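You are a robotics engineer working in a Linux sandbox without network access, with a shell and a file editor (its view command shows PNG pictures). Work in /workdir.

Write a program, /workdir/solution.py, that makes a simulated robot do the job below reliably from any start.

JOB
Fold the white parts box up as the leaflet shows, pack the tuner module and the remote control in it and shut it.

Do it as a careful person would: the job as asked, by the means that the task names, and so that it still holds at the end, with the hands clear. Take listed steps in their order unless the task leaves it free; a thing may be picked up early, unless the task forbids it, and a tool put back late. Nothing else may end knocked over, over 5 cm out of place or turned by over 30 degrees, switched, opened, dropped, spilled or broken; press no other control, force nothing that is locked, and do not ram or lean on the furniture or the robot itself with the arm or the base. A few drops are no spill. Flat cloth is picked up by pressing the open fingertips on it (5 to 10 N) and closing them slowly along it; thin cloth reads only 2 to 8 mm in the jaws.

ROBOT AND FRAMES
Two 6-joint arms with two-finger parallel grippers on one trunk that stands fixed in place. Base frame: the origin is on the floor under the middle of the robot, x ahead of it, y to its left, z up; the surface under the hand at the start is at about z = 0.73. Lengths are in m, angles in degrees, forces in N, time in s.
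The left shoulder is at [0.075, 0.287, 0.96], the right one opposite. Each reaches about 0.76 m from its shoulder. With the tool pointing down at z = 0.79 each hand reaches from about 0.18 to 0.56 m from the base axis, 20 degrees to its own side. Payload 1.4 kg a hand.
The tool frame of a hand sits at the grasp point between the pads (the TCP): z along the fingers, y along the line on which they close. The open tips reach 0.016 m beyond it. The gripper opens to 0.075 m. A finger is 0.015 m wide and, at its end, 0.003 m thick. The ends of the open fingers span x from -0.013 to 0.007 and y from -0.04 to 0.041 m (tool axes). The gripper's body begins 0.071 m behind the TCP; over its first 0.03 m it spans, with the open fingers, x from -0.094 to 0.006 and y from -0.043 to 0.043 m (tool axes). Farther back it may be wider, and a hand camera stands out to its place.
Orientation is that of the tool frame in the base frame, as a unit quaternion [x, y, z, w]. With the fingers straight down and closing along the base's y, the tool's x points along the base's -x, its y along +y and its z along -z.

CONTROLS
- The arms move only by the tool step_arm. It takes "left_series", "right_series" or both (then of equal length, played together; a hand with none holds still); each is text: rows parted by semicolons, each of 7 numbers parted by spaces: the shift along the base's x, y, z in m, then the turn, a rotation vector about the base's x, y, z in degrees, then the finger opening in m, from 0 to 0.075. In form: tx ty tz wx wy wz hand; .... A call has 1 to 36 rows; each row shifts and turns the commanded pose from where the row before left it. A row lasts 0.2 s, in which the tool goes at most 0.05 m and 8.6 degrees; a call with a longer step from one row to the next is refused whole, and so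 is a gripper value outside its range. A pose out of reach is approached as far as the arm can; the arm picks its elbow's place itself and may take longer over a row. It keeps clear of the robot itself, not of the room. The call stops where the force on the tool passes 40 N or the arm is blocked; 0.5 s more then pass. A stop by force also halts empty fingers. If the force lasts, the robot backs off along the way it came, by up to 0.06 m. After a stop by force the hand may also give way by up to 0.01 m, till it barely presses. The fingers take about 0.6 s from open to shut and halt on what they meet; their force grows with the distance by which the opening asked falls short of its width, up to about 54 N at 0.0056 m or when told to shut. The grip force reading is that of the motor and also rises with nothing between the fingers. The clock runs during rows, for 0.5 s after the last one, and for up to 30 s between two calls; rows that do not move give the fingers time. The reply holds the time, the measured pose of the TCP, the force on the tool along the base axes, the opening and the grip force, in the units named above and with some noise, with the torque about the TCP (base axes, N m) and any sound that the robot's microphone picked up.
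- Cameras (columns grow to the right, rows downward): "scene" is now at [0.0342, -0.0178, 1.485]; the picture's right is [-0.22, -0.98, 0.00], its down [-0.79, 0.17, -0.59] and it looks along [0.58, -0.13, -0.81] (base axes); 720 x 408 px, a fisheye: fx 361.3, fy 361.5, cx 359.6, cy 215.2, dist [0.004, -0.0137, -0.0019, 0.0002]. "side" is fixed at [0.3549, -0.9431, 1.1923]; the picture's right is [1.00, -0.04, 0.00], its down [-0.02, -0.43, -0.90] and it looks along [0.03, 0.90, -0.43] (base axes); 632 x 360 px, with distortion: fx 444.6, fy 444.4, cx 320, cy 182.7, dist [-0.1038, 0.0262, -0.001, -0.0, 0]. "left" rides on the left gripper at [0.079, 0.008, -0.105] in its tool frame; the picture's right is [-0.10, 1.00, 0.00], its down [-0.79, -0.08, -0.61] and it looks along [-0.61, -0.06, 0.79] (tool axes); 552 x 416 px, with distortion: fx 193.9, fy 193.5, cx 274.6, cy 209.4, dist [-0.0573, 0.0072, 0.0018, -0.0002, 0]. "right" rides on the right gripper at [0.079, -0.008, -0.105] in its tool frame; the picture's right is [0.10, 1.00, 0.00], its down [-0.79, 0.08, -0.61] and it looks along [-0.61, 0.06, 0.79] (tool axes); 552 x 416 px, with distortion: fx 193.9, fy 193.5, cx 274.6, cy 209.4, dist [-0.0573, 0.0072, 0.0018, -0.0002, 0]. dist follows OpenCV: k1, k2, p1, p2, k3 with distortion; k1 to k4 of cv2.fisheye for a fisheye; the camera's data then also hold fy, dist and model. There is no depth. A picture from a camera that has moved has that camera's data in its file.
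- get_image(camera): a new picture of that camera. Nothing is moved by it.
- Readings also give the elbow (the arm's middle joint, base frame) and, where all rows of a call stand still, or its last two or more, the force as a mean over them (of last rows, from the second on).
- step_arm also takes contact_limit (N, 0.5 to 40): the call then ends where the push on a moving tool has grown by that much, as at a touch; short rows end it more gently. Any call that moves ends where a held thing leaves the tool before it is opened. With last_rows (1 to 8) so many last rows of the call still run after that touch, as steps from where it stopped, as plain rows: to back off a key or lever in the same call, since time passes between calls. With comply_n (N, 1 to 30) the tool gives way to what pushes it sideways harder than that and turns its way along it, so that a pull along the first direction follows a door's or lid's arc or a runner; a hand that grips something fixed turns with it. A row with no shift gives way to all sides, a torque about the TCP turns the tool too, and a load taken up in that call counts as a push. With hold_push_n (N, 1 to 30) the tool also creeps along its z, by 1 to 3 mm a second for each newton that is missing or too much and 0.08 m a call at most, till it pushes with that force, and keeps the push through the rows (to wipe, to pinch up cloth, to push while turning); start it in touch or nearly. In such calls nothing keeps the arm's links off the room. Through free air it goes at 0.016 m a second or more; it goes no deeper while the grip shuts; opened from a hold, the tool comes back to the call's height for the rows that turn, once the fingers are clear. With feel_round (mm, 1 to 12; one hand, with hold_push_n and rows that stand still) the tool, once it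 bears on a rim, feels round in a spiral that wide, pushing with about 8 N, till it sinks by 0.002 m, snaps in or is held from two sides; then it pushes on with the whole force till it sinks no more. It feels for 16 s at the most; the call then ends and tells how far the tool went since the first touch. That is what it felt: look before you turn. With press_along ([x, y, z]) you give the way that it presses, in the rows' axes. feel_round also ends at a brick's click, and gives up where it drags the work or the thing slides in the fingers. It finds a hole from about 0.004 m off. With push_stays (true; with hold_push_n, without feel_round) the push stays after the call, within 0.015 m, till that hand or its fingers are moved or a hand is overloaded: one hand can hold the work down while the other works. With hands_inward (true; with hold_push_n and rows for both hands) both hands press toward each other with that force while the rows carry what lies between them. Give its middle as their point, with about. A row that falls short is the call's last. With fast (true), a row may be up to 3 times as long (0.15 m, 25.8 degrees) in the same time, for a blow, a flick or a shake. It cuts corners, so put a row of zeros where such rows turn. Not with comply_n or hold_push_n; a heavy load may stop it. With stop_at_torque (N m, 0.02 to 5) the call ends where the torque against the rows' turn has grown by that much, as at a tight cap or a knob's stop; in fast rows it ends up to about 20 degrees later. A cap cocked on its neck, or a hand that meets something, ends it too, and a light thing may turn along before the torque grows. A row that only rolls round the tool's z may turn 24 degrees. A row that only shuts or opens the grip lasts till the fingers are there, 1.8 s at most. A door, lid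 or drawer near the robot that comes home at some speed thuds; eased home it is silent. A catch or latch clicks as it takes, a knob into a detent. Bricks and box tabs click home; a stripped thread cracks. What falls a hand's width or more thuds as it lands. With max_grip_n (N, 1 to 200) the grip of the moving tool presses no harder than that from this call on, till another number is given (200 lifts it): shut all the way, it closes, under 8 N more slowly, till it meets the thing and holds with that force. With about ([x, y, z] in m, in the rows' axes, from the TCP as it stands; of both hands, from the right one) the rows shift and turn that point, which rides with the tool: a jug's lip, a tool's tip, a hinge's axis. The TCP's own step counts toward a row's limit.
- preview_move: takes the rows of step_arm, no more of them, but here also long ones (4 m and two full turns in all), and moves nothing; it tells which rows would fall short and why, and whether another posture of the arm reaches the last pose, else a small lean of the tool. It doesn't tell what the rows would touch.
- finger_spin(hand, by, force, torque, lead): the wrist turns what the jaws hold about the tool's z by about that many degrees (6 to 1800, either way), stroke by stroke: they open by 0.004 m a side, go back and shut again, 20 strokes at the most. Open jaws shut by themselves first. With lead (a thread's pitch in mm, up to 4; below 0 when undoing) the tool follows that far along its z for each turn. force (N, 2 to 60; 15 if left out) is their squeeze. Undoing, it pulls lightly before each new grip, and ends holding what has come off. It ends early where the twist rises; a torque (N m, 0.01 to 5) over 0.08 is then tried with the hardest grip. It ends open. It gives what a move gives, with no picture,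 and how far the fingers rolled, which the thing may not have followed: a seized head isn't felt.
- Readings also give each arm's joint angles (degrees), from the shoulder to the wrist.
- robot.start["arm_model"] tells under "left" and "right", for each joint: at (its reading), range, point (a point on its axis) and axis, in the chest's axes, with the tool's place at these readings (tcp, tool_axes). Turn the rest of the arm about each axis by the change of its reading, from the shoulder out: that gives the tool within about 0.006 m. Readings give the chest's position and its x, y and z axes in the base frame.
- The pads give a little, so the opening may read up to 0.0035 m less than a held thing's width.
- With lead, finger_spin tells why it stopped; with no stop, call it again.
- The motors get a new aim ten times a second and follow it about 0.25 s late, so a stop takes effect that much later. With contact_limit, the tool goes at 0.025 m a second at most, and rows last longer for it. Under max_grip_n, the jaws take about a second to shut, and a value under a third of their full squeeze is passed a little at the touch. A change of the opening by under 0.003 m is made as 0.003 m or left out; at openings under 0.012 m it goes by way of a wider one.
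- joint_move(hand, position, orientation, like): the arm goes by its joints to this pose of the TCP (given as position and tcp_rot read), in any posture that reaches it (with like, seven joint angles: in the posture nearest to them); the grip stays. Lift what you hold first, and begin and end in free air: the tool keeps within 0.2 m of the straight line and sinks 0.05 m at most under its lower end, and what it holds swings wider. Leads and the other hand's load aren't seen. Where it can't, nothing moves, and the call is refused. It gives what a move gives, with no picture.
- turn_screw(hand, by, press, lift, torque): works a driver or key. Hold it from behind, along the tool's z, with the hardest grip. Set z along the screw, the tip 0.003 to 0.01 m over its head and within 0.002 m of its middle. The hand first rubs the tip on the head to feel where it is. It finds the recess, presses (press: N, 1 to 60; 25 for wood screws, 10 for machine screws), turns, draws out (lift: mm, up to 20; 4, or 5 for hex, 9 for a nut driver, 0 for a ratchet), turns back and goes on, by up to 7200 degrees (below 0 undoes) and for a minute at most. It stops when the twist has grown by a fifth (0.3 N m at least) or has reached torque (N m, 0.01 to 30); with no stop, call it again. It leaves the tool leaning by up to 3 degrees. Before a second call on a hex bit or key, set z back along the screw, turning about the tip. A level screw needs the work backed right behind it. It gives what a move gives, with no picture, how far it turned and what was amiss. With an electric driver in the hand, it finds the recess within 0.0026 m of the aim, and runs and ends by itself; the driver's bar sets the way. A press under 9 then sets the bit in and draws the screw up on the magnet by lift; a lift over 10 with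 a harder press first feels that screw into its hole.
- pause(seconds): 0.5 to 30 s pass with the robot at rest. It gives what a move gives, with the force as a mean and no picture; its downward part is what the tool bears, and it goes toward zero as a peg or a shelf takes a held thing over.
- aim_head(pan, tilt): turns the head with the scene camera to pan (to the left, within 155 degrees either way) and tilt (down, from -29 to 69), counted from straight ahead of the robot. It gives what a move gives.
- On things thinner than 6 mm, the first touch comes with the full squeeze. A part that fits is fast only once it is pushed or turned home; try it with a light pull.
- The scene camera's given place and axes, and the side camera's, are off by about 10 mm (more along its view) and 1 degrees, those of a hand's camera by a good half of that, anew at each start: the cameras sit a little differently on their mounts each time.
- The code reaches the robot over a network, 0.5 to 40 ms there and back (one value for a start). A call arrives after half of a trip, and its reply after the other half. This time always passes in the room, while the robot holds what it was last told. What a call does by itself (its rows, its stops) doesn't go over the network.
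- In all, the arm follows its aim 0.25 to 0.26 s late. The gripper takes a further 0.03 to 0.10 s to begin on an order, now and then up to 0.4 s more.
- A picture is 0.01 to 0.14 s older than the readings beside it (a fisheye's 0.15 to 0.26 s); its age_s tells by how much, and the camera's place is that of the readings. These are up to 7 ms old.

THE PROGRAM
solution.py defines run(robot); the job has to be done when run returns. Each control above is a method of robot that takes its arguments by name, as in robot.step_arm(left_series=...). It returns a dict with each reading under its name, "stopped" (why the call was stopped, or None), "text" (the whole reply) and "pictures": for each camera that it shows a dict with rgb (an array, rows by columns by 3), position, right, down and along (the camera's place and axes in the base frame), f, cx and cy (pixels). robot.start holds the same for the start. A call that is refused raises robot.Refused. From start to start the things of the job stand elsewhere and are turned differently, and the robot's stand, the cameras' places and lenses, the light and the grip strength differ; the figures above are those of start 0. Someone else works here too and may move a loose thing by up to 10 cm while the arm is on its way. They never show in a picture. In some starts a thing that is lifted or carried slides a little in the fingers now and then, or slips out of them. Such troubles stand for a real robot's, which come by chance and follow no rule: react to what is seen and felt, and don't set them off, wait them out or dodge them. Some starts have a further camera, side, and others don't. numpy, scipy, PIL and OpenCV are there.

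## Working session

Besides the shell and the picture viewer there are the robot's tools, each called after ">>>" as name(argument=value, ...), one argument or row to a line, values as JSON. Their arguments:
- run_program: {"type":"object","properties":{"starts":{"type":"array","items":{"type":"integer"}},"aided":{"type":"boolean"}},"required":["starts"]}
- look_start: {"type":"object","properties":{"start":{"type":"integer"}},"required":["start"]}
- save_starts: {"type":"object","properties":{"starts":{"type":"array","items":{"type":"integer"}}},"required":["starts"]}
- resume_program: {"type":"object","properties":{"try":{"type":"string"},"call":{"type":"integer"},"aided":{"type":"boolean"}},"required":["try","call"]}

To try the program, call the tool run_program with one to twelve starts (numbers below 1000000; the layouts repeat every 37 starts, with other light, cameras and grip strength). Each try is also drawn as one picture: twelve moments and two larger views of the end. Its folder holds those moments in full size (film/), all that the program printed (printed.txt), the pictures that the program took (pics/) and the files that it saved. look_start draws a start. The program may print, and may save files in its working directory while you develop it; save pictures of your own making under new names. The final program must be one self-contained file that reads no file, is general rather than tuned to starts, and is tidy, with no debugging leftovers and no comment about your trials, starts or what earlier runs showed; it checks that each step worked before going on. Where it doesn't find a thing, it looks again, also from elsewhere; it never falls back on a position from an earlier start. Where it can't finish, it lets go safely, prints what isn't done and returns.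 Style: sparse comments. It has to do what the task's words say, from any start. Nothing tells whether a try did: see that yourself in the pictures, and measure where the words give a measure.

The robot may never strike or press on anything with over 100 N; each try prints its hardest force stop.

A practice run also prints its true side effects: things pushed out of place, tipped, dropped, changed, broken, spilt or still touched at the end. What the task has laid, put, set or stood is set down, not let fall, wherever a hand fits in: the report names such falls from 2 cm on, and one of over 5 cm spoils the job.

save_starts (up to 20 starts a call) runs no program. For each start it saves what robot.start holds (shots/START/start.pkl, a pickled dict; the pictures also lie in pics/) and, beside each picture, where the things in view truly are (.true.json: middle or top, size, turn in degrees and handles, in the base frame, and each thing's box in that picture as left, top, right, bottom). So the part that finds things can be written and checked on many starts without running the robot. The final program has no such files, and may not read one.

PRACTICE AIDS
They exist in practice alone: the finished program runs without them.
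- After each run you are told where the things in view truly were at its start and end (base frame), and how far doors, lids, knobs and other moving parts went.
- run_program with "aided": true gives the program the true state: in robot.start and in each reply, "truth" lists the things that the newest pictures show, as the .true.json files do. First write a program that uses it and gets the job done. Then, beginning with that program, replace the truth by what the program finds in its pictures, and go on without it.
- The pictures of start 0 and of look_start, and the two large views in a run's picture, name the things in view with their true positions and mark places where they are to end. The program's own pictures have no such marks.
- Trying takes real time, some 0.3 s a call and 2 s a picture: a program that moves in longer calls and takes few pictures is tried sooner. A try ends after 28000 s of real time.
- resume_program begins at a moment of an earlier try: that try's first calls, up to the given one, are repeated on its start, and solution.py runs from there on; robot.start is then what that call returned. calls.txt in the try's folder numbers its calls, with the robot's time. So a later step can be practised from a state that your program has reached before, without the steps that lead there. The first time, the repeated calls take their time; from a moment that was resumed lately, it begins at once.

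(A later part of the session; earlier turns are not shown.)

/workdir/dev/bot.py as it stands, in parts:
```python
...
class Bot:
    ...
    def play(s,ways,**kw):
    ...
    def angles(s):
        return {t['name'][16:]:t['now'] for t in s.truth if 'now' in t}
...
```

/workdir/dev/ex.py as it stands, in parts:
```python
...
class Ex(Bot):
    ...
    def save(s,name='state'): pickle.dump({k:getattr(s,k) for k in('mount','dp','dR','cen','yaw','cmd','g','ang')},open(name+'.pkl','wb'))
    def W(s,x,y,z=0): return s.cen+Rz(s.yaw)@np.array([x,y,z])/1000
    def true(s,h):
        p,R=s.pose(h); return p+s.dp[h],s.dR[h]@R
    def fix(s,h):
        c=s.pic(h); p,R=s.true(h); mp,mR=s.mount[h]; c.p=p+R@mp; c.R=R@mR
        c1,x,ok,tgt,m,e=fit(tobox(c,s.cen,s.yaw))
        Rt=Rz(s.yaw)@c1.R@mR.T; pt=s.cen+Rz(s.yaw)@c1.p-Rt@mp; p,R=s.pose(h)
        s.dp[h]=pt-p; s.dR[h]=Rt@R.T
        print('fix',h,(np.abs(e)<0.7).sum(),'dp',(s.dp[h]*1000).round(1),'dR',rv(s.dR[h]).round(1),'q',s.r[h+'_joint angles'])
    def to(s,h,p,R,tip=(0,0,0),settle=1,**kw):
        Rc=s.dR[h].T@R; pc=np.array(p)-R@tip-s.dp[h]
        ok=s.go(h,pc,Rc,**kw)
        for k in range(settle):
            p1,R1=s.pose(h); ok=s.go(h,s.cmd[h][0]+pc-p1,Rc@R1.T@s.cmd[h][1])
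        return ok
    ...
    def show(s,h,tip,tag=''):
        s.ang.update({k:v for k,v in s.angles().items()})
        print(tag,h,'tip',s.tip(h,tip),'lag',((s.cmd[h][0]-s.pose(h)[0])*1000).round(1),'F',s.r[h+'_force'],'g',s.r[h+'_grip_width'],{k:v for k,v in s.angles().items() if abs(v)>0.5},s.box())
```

View /workdir/view/a.png

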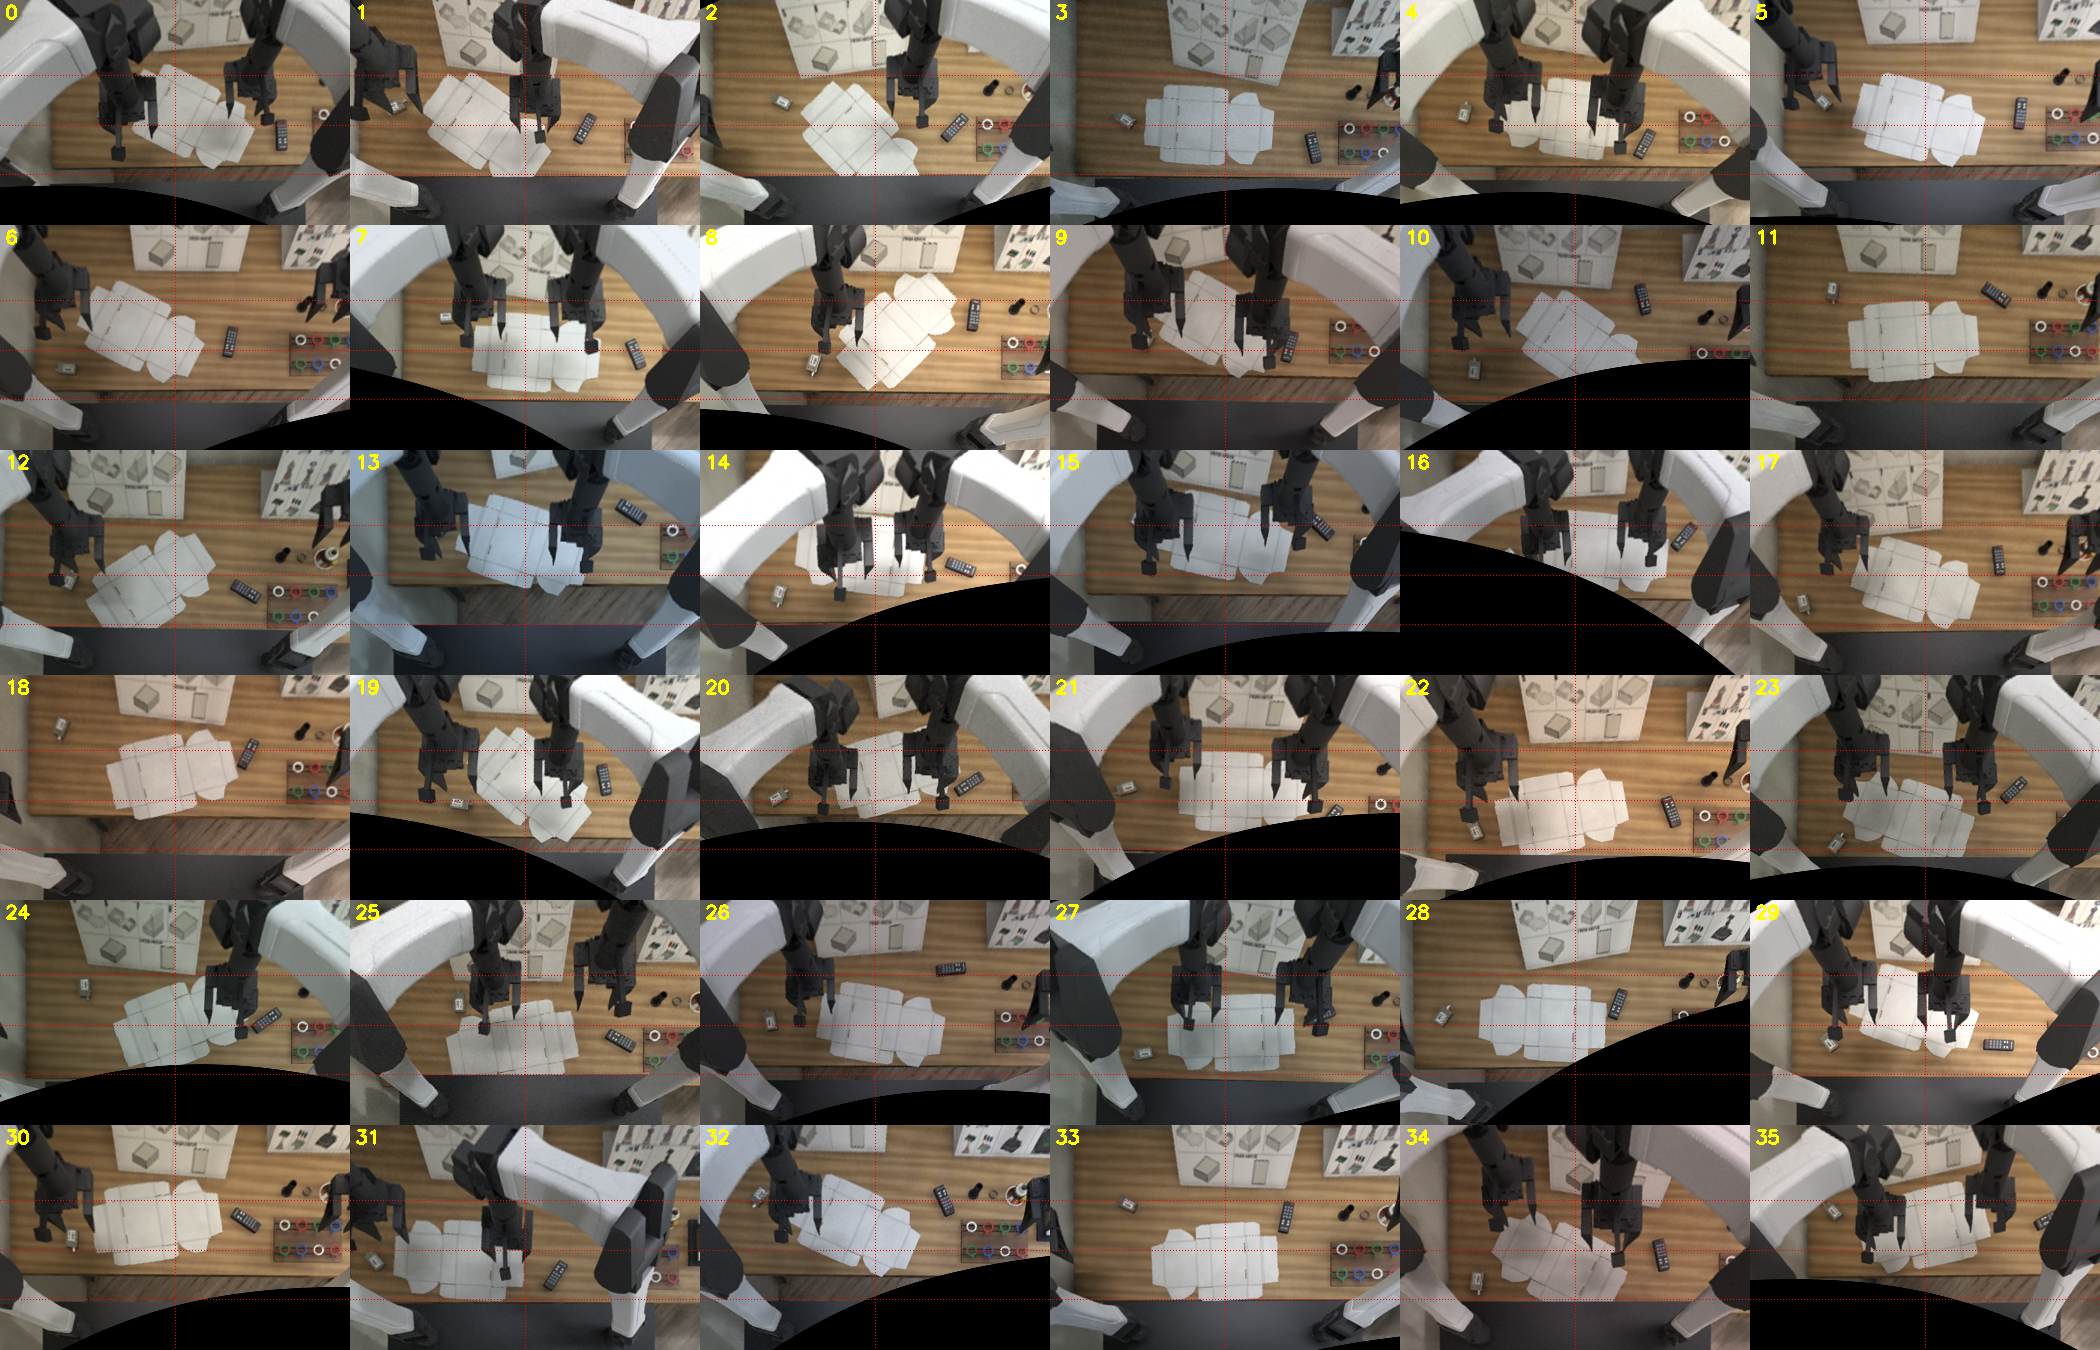

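```bash
cd /workdir; cat >> dev/ex.py <<'E'
import builtins,sys
def tolog():
    sys.stdout=open('log.txt','w',buffering=1)
def turn(s,h,w,about,**kw):
    p,R=s.cmd[h]; n=int(np.ceil(np.linalg.norm(w)/4)); c=p+R@about
    way=[(c+rm(np.array(w)*k/n)@(p-c),rm(np.array(w)*k/n)@R,s.g[h]) for k in range(1,n+1)]
    return s.play({h:way},**kw)
Ex.turn=turn
E
cat > tools/log.sh <<'E'
#!/bin/bash
d=$(ls -d /workdir/runs/* | tail -1); echo $d; cat $d/log.txt | cut -c1-${1:-220}
E
chmod +x tools/log.sh
sed -i "s/,s.box())$/,np.r_[(np.array(s.box()[0])-s.cen)*1000,s.box()[1]-s.yaw,s.box()[2]].round() if s.box() else '')/; s/'g',s.r\[h+'_grip_width'\],{k/'g',s.r[h+'_grip_width'],s.r[h+'_grip_force'],{NAMES[k]/" dev/ex.py
cat > solution.py <<'E'
import sys; sys.path.insert(0,'/workdir/dev')
from ex import *
def run(robot):
    tolog(); b=Ex(robot); h='right'
    b.to('left',b.W(100,-100,200),DOWN)
    R=Rx(2)@DOWN; to=np.array([0,-0.0375,0.015]); ti=np.array([0,0.0375,0.015])
    b.to(h,b.W(0,318,80),R,to); b.fix(h)
    b.to(h,b.W(0,318,15),R,to); b.fix(h); b.show(h,to)
    b.by(h,[0,0,-0.015]); b.show(h,to)
    b.by(h,[0,0,-0.02]); b.show(h,to); b.show(h,ti)
    b.go(h,g=0.0,max_grip_n=4,n=5); b.show(h,to)
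    for k in range(9):
        g=b.r['right_grip_width']
        b.turn(h,[-5,0,0],np.array([0,g/2,0.015])); g=b.r['right_grip_width']; b.show(h,[0,-g/2,0.015],rv(b.true(h)[1]@DOWN.T).round(1))
        if k%3==2: b.pic('side'); b.pic(h)
    b.go(h,g=0.075,n=3); b.show(h,to)
    b.by(h,[0,-0.03,0.03]); b.show(h,to)
    b.by(h,[0,-0.0,0.05]); b.show(h,to)
    b.r=robot.pause(seconds=10); b.truth=b.r['truth']; b.show(h,to)
    b.pic('side'); b.pic(h); b.save()
E
```

```text
(no output)
```

>>> run_program(
  starts=[21],
  aided=true,
)

```text
start 21: the program ran to its end; ended at 39 s after 32 calls; force stops 0; side effects: none; picture: runs/007_start21/film.png
truly, at the start (base frame, m): white parts box middle [0.43, -0.006, 0.731], turned 179.0 degrees; tuner module middle [0.43, 0.393, 0.738], turned -161.0 degrees; white parts box inside top [0.43, -0.008, 0.733], turned 179.0 degrees; remote control middle [0.33, -0.397, 0.738], turned 53.0 degrees; white parts box wall top middle [0.432, 0.127, 0.731], turned to -0.0 degrees (shut 90.0, open 0.0); white parts box inner wall middle [0.432, 0.159, 0.731], turned to -0.0 degrees (shut 90.0, open 0.0); white parts box front wall middle [0.431, 0.095, 0.731], turned to -0.0 degrees (shut 90.0, open 0.0); white parts box right front ear middle [0.306, 0.093, 0.731], turned to -0.0 degrees (shut 90.0, open 0.0); white parts box right back ear middle [0.304, -0.102, 0.731], turned to 0.0 degrees (shut 90.0, open 0.0); white parts box right lid wing middle [0.314, -0.204, 0.731], turned to 0.0 degrees (shut 90.0, open 0.0); white parts box right side middle [0.304, -0.005, 0.731], turned to -0.0 degrees (shut 90.0, open 0.0); white parts box back wall middle [0.429, -0.107, 0.731], turned to -0.0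 degrees (shut 90.0, open 0.0); white parts box lid middle [0.428, -0.202, 0.731], turned to -0.0 degrees (shut 90.0, open 0.0); white parts box left front ear middle [0.557, 0.09, 0.731], turned to -0.0 degrees (shut 90.0, open 0.0); white parts box lid flap middle [0.427, -0.293, 0.731], turned to -0.0 degrees (shut 90.0, open 0.0); white parts box left side middle [0.556, -0.007, 0.731], turned to 0.0 degrees (shut 90.0, open 0.0)
truly, at the end (base frame, m): white parts box middle [0.43, -0.03, 0.732], turned 180.0 degrees; tuner module middle [0.43, 0.393, 0.738], turned -161.0 degrees; white parts box inside top [0.43, -0.032, 0.733], turned 180.0 degrees; remote control middle [0.33, -0.397, 0.738], turned 53.0 degrees; white parts box lid flap middle [0.428, -0.317, 0.732], turned to 0.1 degrees (shut 90.0, open 0.0); white parts box lid middle [0.428, -0.226, 0.732], turned to 0.0 degrees (shut 90.0, open 0.0); white parts box right lid wing middle [0.315, -0.229, 0.732], turned to 0.1 degrees (shut 90.0, open 0.0); white parts box left lid wing middle [0.542, -0.23, 0.732], turned to 0.1 degrees (shut 90.0, open 0.0); white parts box back wall middle [0.429, -0.131, 0.732], turned to -0.0 degrees (shut 90.0, open 0.0); white parts box right front ear middle [0.305, 0.069, 0.732], turned to 0.0 degrees (shut 90.0, open 0.0); white parts box wall top middle [0.431, 0.103, 0.731], turned to 0.0 degrees (shut 90.0, open 0.0); white parts box front wall middle [0.431, 0.071, 0.731], turned to 0.0 degrees (shut 90.0, open 0.0); white parts box inner wall middle [0.431, 0.135, 0.732], turned to 0.0 degrees (shut 90.0, open 0.0); white parts box right back ear middle [0.304, -0.127, 0.732], turned to 0.0 degrees (shut 90.0, open 0.0); white parts box right side middle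 [0.304, -0.029, 0.732], turned to 0.0 degrees (shut 90.0, open 0.0); white parts box left back ear middle [0.555, -0.129, 0.732], turned to -0.0 degrees (shut 90.0, open 0.0)
truly, parts that move: white parts box wall top turns from 90 (shut) to 0 (open) degrees: -0 at the start, -0 to -0 on the way, 0 at the end; white parts box inner wall turns from 90 (shut) to 0 (open) degrees: -0 at the start, -0 to -0 on the way, 0 at the end; white parts box front wall turns from 90 (shut) to 0 (open) degrees: -0 at the start, -0 to -0 on the way, 0 at the end; white parts box right front ear turns from 90 (shut) to 0 (open) degrees: -0 at the start, -0 to -0 on the way, 0 at the end; white parts box right back ear turns from 90 (shut) to 0 (open) degrees: 0 at the start, 0 to 0 on the way, 0 at the end; white parts box right lid wing turns from 90 (shut) to 0 (open) degrees: 0 at the start, 0 to 0.1 on the way, 0.1 at the end; white parts box right side turns from 90 (shut) to 0 (open) degrees: -0 at the start, -0 to -0 on the way, 0 at the end; white parts box back wall turns from 90 (shut) to 0 (open) degrees: -0 at the start, -0 to -0 on the way, -0 at the end
```

```bash
/workdir/tools/log.sh
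```

```text
/workdir/runs/007_start21
fix right 146 dp [-1.7  1.6 -0.7] dR [-1.3  2.1 -0.7] q [0.9, 37.3, 0.0, 90.8, 51.8, 87.9, 0.9]
fix right 112 dp [-2.4  1.3 -0.3] dR [-1.4  2.3 -0.8] q [0.5, 42.8, 0.0, 97.8, 37.4, 86.9, -0.2]
 right tip [  1.6 318.1  14.7] lag [-5.4 -0.5 -4.3] F [3.9, 0.5, 1.5] g 0.075 0.1 {} [0. 0. 1. 0. 0.]
 right tip [  1.9 318.1   0.8] lag [-5.  -0.5 -5.4] F [-3.6, -0.1, 2.5] g 0.075 0.0 {} [0. 0. 1. 0. 0.]
 right tip [  2.  317.7  -1.4] lag [ -4.9  -0.9 -23.3] F [-2.7, 0.0, 12.4] g 0.0749 0.1 {} [0. 0. 1. 0. 0.]
 right tip [  3.3 242.7   1.1] lag [ -4.9  -0.9 -23.3] F [-2.7, 0.0, 12.4] g 0.0749 0.1 {} [0. 0. 1. 0. 0.]
 right tip [  1.9 317.9  -1.6] lag [ -5.   -0.6 -23.3] F [-0.4, 0.5, 12.7] g 0.0697 2.5 {} [ 0. -2.  2.  0.  0.]
[-0.8  0.3  0.1] right tip [  2.3 312.4   1.9] lag [ -4.7  -1.7 -21.8] F [-1.7, -3.7, 11.8] g 0.0669 6.7 {'flap': 3.7} [ 0. -3.  2.  0.  0.]
[-5.8  0.4  0.2] right tip [  2.4 311.5   7.7] lag [ -4.6  -2.1 -21.8] F [-4.5, -1.8, 12.1] g 0.0666 5.0 {'flap': 10.9} [ 0. -3.  2.  0.  0.]
[-11.2   0.2   1.1] right tip [  1.3 300.4  11.4] lag [ -5.4  -5.8 -20.8] F [1.5, 0.1, 9.8] g 0.0534 0.0 {} [ 0. -5.  2.  0.  0.]
[-15.7   0.1   1.4] right tip [  1.6 290.1  11.5] lag [ -5.2  -7.7 -18.7] F [-8.3, 1.2, 10.6] g 0.0384 0.1 {} [ 0. -8.  2.  0.  0.]
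[-21.1   0.1   1.7] right tip [  1.6 281.9   9.7] lag [ -5.5  -7.7 -16.3] F [-6.3, 0.6, 7.2] g 0.0229 0.0 {} [  1. -13.   2.   1.   0.]
[-26.5  -0.5   1.6] right tip [  1.2 272.2   2.4] lag [ -6.2  -6.4 -12.3] F [1.4, 2.3, 2.3] g 0.0 0.0 {} [  1. -18.   2.   1.   0.]
[-31.6   0.2   1.9] right tip [  2.1 274.7   1.2] lag [ -5.4  -4.  -11. ] F [-2.6, -0.6, 4.9] g 0.0 0.1 {} [  0. -20.   2.   1.   0.]
[-37.3   0.5   1.9] right tip [  3.2 275.4   0.4] lag [ -4.4  -3.4 -10.1] F [-5.4, -1.4, 5.8] g 0.0 0.1 {} [  0. -21.   2.   1.   0.]
[-42.4   1.    2.2] right tip [  4.  277.2   0.2] lag [-3.6 -1.7 -9.8] F [-3.9, -1.7, 4.1] g 0.0 0.0 {} [  0. -23.   2.   1.   0.]
 right tip [ -2.6 322.   55.3] lag [ -6.4  17.4 -35.6] F [-0.9, -2.5, 6.7] g 0.0743 0.1 {} [  0. -23.   2.   1.   0.]
 right tip [  1.3 335.2  54.8] lag [-3.3 -0.6 -7.5] F [5.1, 4.6, 0.8] g 0.0747 0.0 {} [  0. -24.   2.   1.   0.]
 right tip [  8.6 338.8  90.7] lag [3.8 2.6 6. ] F [2.4, 0.9, -2.9] g 0.0749 0.0 {} [  0. -24.   2.   1.   0.]
 right tip [  7.7 338.7  91.5] lag [2.8 2.5 5.1] F [1.1, 1.2, -1.2] g 0.0749 0.1 {} [  0. -24.   2.   1.   0.]
```

```bash
cd /workdir; cat >> dev/ex.py <<'E'
def sync(s):
    s.cen,s.yaw=np.array([*s.box()[0][:2],0.73]),s.box()[1]
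Ex.sync=sync
E
cat > solution.py <<'E'
import sys; sys.path.insert(0,'/workdir/dev')
from ex import *
def run(robot):
    tolog(); b=Ex(robot); h='right'
    b.to('left',b.W(100,-100,200),DOWN)
    to=np.array([0,-0.0375,0.015]); ti=np.array([0,0.0375,0.015])
    for press,sq,steps in ((0.03,10,[2.5]*8),(0.03,10,[25]),(0.045,16,[25])):
        print('trial',press,sq,steps); b.sync()
        R=Rx(2)@DOWN
        b.to(h,b.W(0,318,40),R,to,g=0.075); b.fix(h)
        b.to(h,b.W(0,318,10),R,to)
        b.by(h,[0,0,-0.01-press]); b.show(h,to)
        b.go(h,g=0.0,max_grip_n=sq,n=5); b.show(h,to)
        for a in steps:
            g=b.r['right_grip_width']
            b.turn(h,[-a,0,0],np.array([0,g/2,0.015])); g=b.r['right_grip_width']; b.show(h,[0,-g/2,0.015],rv(b.true(h)[1]@DOWN.T).round(1))
            if g<0.055: break
        b.pic(h)
        b.go(h,g=0.075,n=3); b.show(h,to)
        b.by(h,[0,0,0.05+press]); b.show(h,to)
        if b.angles().get('lid flap',0)>3: break
    b.pic('side'); b.pic(h); b.save()
E
```

```text
(no output)
```

>>> run_program(
  starts=[21],
  aided=true,
)

```text
start 21: the program ran to its end; ended at 53 s after 42 calls; force stops 1, the hardest at 40 N; side effects: none; picture: runs/008_start21/film.png
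truly, at the start (base frame, m): white parts box middle [0.43, -0.006, 0.731], turned 179.0 degrees; tuner module middle [0.43, 0.393, 0.738], turned -161.0 degrees; white parts box inside top [0.43, -0.008, 0.733], turned 179.0 degrees; remote control middle [0.33, -0.397, 0.738], turned 53.0 degrees; white parts box wall top middle [0.432, 0.127, 0.731], turned to -0.0 degrees (shut 90.0, open 0.0); white parts box inner wall middle [0.432, 0.159, 0.731], turned to -0.0 degrees (shut 90.0, open 0.0); white parts box front wall middle [0.431, 0.095, 0.731], turned to -0.0 degrees (shut 90.0, open 0.0); white parts box right front ear middle [0.306, 0.093, 0.731], turned to -0.0 degrees (shut 90.0, open 0.0); white parts box right back ear middle [0.304, -0.102, 0.731], turned to 0.0 degrees (shut 90.0, open 0.0); white parts box right lid wing middle [0.314, -0.204, 0.731], turned to 0.0 degrees (shut 90.0, open 0.0); white parts box right side middle [0.304, -0.005, 0.731], turned to -0.0 degrees (shut 90.0, open 0.0); white parts box back wall middle [0.429, -0.107, 0.731], turned to -0.0 degrees (shut 90.0, open 0.0); white parts box lid middle [0.428, -0.202, 0.731], turned to -0.0 degrees (shut 90.0, open 0.0); white parts box left front ear middle [0.557, 0.09, 0.731], turned to -0.0 degrees (shut 90.0, open 0.0); white parts box lid flap middle [0.427, -0.293, 0.731], turned to -0.0 degrees (shut 90.0, open 0.0); white parts box left side middle [0.556, -0.007, 0.731], turned to 0.0 degrees (shut 90.0, open 0.0)
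truly, at the end (base frame, m): white parts box middle [0.432, 0.023, 0.732], turned 179.0 degrees; tuner module middle [0.43, 0.393, 0.738], turned -161.0 degrees; white parts box inside top [0.432, 0.021, 0.733], turned 179.0 degrees; remote control middle [0.33, -0.397, 0.738], turned 53.0 degrees; white parts box lid flap middle [0.427, -0.264, 0.732], turned to 2.2 degrees (shut 90.0, open 0.0); white parts box lid middle [0.428, -0.173, 0.732], turned to -0.3 degrees (shut 90.0, open 0.0); white parts box left lid wing middle [0.542, -0.179, 0.732], turned to 0.2 degrees (shut 90.0, open 0.0); white parts box right lid wing middle [0.315, -0.175, 0.732], turned to 0.2 degrees (shut 90.0, open 0.0); white parts box right front ear middle [0.308, 0.122, 0.732], turned to 0.1 degrees (shut 90.0, open 0.0); white parts box right side middle [0.306, 0.025, 0.732], turned to 0.0 degrees (shut 90.0, open 0.0); white parts box front wall middle [0.434, 0.124, 0.732], turned to 0.0 degrees (shut 90.0, open 0.0); white parts box wall top middle [0.434, 0.156, 0.732], turned to 0.0 degrees (shut 90.0, open 0.0); white parts box back wall middle [0.43, -0.078, 0.732], turned to 0.2 degrees (shut 90.0, open 0.0); white parts box inner wall middle [0.435, 0.188, 0.732], turned to -0.0 degrees (shut 90.0, open 0.0); white parts box right back ear middle [0.305, -0.073, 0.732], turned to 0.1 degrees (shut 90.0, open 0.0); white parts box left back ear middle [0.556, -0.077, 0.732], turned to 0.0 degrees (shut 90.0, open 0.0)
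truly, parts that move: white parts box wall top turns from 90 (shut) to 0 (open) degrees: -0 at the start, -0 to -0 on the way, 0 at the end; white parts box inner wall turns from 90 (shut) to 0 (open) degrees: -0 at the start, -0 to -0 on the way, -0 at the end; white parts box front wall turns from 90 (shut) to 0 (open) degrees: -0 at the start, -0 to 0.1 on the way, 0 at the end; white parts box right front ear turns from 90 (shut) to 0 (open) degrees: -0 at the start, -0 to 0.1 on the way, 0.1 at the end; white parts box right back ear turns from 90 (shut) to 0 (open) degrees: 0 at the start, 0 to 0.1 on the way, 0.1 at the end; white parts box right lid wing turns from 90 (shut) to 0 (open) degrees: 0 at the start, 0 to 0.2 on the way, 0.2 at the end; white parts box right side turns from 90 (shut) to 0 (open) degrees: -0 at the start, -0 to -0 on the way, 0 at the end; white parts box back wall turns from 90 (shut) to 0 (open) degrees: -0 at the start, -0.1 to 0.2 on the way, 0.2 at the end
```

```bash
/workdir/tools/log.sh
```

```text
/workdir/runs/008_start21
trial 0.03 10 [2.5, 2.5, 2.5, 2.5, 2.5, 2.5, 2.5, 2.5]
fix right 121 dp [-1.8  1.5 -0.2] dR [-1.5  2.1 -0.7] q [0.9, 41.3, 0.0, 94.1, 44.5, 87.7, 1.2]
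 right tip [  0.5 317.5  -2.1] lag [ -5.9  -0.2 -32.5] F [-5.8, -0.3, 18.4] g 0.0748 0.1 {} [0. 0. 1. 0. 0.]
 right tip [  0.5 320.1  -2.2] lag [ -6.1   2.4 -32.5] F [-3.8, -1.8, 17.4] g 0.0595 10.2 {} [ 0. -3.  2.  0.  0.]
[ 1.5  0.1 -0.3] right tip [  0.5 312.5  -1.4] lag [ -6.2   3.  -31.3] F [-0.2, -3.5, 17.4] g 0.0594 10.2 {'flap': 0.8} [ 0. -3.  2.  0.  0.]
[-1.2  0.1 -0.2] right tip [  0.5 312.    1.5] lag [ -6.2   2.6 -31.5] F [0.9, -3.8, 17.2] g 0.0593 9.0 {'flap': 4.3} [ 0. -3.  2.  0.  0.]
[-3.7  0.3 -0.3] right tip [  0.8 311.8   4. ] lag [ -6.    2.5 -31.5] F [-1.1, -3.2, 17.7] g 0.0592 9.6 {'flap': 7.3} [ 0. -3.  2.  0.  0.]
[-6.3  0.3 -0.2] right tip [  0.9 311.1   6.5] lag [ -5.9   2.  -31.3] F [-2.2, -2.7, 16.3] g 0.0591 7.9 {'flap': 10.6} [ 0. -3.  2.  0.  0.]
[-9.2  0.3 -0.3] right tip [  1.1 310.    9.5] lag [ -5.7   1.3 -31.5] F [-4.9, -3.0, 16.8] g 0.0589 6.7 {'flap': 14.2} [ 0. -3.  2.  0.  0.]
[-12.2   0.2   0.4] right tip [ -0.  302.1  10.6] lag [ -6.6  -0.9 -31. ] F [2.0, -0.3, 14.8] g 0.048 0.0 {'flap': 1.6} [ 0. -2.  2.  0.  0.]
 right tip [  1.8 322.2  20.6] lag [ -4.2   5.8 -36.8] F [-0.8, -1.8, 4.0] g 0.0746 0.0 {'flap': 1.6} [ 0. -1.  2.  0.  0.]
 right tip [ 10.7 321.2  56.6] lag [4.5 4.7 6.7] F [-0.2, -1.0, -3.5] g 0.0748 0.0 {'flap': 1.6} [ 0. -1.  2.  0.  0.]
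trial 0.03 10 [25]
fix right 129 dp [-3.2  1.6 -1. ] dR [-1.4  2.2 -0.9] q [0.1, 39.8, 0.0, 96.4, 41.8, 86.5, -0.5]
 right tip [  1.8 317.8  -2.9] lag [ -1.7  -0.6 -32.6] F [-7.2, 1.3, 16.1] g 0.0748 0.1 {'flap': 1.6} [0. 0. 2. 0. 0.]
 right tip [  1.2 319.2  -3. ] lag [ -2.4   0.8 -32.6] F [-4.3, -1.0, 17.3] g 0.0624 8.7 {'flap': 2.4} [ 1. -3.  2.  0.  0.]
[-22.7   1.4   2.6] right tip [  0.1 296.   16.4] lag [ -2.7  -3.2 -28.6] F [-2.4, 0.9, 11.0] g 0.0444 0.1 {'flap': 2.4} [ 1. -4.  2.  1.  0.]
 right tip [ -2.  321.2  31.2] lag [ -3.5   8.  -35.2] F [-2.3, -0.3, 15.2] g 0.0744 0.1 {'flap': 2.5} [ 1. -4.  2.  1.  0.]
 right tip [  6.7 316.9  70. ] lag [4.5 3.5 4.4] F [2.7, 1.2, -2.1] g 0.075 0.0 {'flap': 2.5} [ 1. -4.  2.  1.  0.]
trial 0.045 16 [25]
fix right 121 dp [ 2.4  0.9 -1.5] dR [-1.4  2.3 -0. ] q [-0.3, 41.2, 0.0, 94.1, 43.1, 86.7, -1.2]
   >> ['stops so far: 1, the hardest at 40 N', 'stopped in row 2 (right hand): the force on the tool passed its limit at 40 N (the readings are from after the stop); the commanded pose is now the measured one']
 right tip [  1.  317.4  -0.6] lag [0. 0. 0.] F [-0.3, -0.1, 1.0] g 0.075 0.0 {'flap': 2.6} [0. 0. 2. 0. 0.]
   >> ['stops so far: 1, the hardest at 40 N']
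 right tip [  0.3 321.1   2.2] lag [-0.7  3.5 -2.4] F [-0.3, -0.6, 1.0] g 0.0 42.4 {'flap': 1.3} [ 2. 26.  2. -1.  0.]
   >> ['stops so far: 1, the hardest at 40 N']
[-22.3  -0.1   1.2] right tip [  1.4 281.2   2.6] lag [ 0.5  1.4 -1.8] F [-5.4, -2.0, 2.3] g 0.0 42.3 {'flap': 2.0} [ 2. 26.  1. -1.  0.]
   >> ['stops so far: 1, the hardest at 40 N']
 right tip [ -0.6 336.8  35.1] lag [ -0.1  22.6 -16.1] F [2.0, -1.8, 4.5] g 0.0745 0.0 {} [ 1. 30.  2. -1.  0.]
   >> ['stops so far: 1, the hardest at 40 N']
 right tip [  2.5 319.6 103.4] lag [2.4 5.2 7.9] F [-3.0, -1.0, -2.8] g 0.075 0.0 {'flap': 2.2} [ 1. 34.  2. -1.  0.]
```

```bash
cd /workdir; python3 - <<'E'
import sys; sys.path.insert(0,'/workdir/dev')
from flatfit import *
d=pickle.load(open('runs/004_start3/p_15_side.pkl','rb')); c=Cam(d['pic'])
d2=pickle.load(open('shots/11/start.pkl','rb')); c2=Cam(d2['pictures']['scene'])
for z in (0.87,0.89,0.9):
    print(z,c.onz([[80,217],[178,229],[293,142]],z).round(3).tolist(),c2.onz([[165,237],[598,272],[131,355]],z).round(3).tolist())
r=c.ray([[178,252],[178,229],[232,210],[185,265],[228,250]]); print(c.p+r*((-0.4-c.p[1])/r[:,1])[:,None], c.p+r*((-0.08-c.p[1])/r[:,1])[:,None])
E
```

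```text
0.87 [[-0.045, -0.462, 0.87], [0.197, -0.468, 0.87], [0.197, 0.357, 0.87]] [[0.16, 0.411, 0.87], [0.209, -0.439, 0.87], [-0.079, 0.423, 0.87]]
0.89 [[-0.005, -0.504, 0.89], [0.223, -0.51, 0.89], [0.223, 0.268, 0.89]] [[0.155, 0.397, 0.89], [0.202, -0.424, 0.89], [-0.075, 0.409, 0.89]]
0.9 [[0.015, -0.525, 0.9], [0.236, -0.53, 0.9], [0.236, 0.224, 0.9]] [[0.153, 0.39, 0.9], [0.199, -0.416, 0.9], [-0.074, 0.402, 0.9]]
[[ 0.1477 -0.4     0.7809]
 [ 0.1542 -0.4     0.8369]
 [ 0.2845 -0.4     0.8925]
 [ 0.1616 -0.4     0.7505]
 [ 0.269  -0.4     0.8   ]] [[-0.0551 -0.08    0.6033]
 [-0.0459 -0.08    0.682 ]
 [ 0.1373 -0.08    0.7601]
 [-0.0356 -0.08    0.5605]
 [ 0.1154 -0.08    0.6301]]
```

```bash
cd /workdir; ls; ls dev tools runs; wc -l dev/*.py; cat solution.py
```

```text
dev
pics
runs
shots
solution.py
start0
tools
view
dev:
__pycache__
bot.py
cam.py
ex.py
flatfit.py
kin.py
model.py
mount.py

runs:
003_start3
004_start3
005_start21
006_start21
007_start21
008_start21

tools:
log.sh
mont.py
rect.py
sheet.py
summ.py
   58 dev/bot.py
   26 dev/cam.py
   42 dev/ex.py
   44 dev/flatfit.py
   36 dev/kin.py
   50 dev/model.py
   33 dev/mount.py
  289 total
import sys; sys.path.insert(0,'/workdir/dev')
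from ex import *
def run(robot):
    tolog(); b=Ex(robot); h='right'
    b.to('left',b.W(100,-100,200),DOWN)
    to=np.array([0,-0.0375,0.015]); ti=np.array([0,0.0375,0.015])
    for press,sq,steps in ((0.03,10,[2.5]*8),(0.03,10,[25]),(0.045,16,[25])):
        print('trial',press,sq,steps); b.sync()
        R=Rx(2)@DOWN
        b.to(h,b.W(0,318,40),R,to,g=0.075); b.fix(h)
        b.to(h,b.W(0,318,10),R,to)
        b.by(h,[0,0,-0.01-press]); b.show(h,to)
        b.go(h,g=0.0,max_grip_n=sq,n=5); b.show(h,to)
        for a in steps:
            g=b.r['right_grip_width']
            b.turn(h,[-a,0,0],np.array([0,g/2,0.015])); g=b.r['right_grip_width']; b.show(h,[0,-g/2,0.015],rv(b.true(h)[1]@DOWN.T).round(1))
            if g<0.055: break
        b.pic(h)
        b.go(h,g=0.075,n=3); b.show(h,to)
        b.by(h,[0,0,0.05+press]); b.show(h,to)
        if b.angles().get('lid flap',0)>3: break
    b.pic('side'); b.pic(h); b.save()
```

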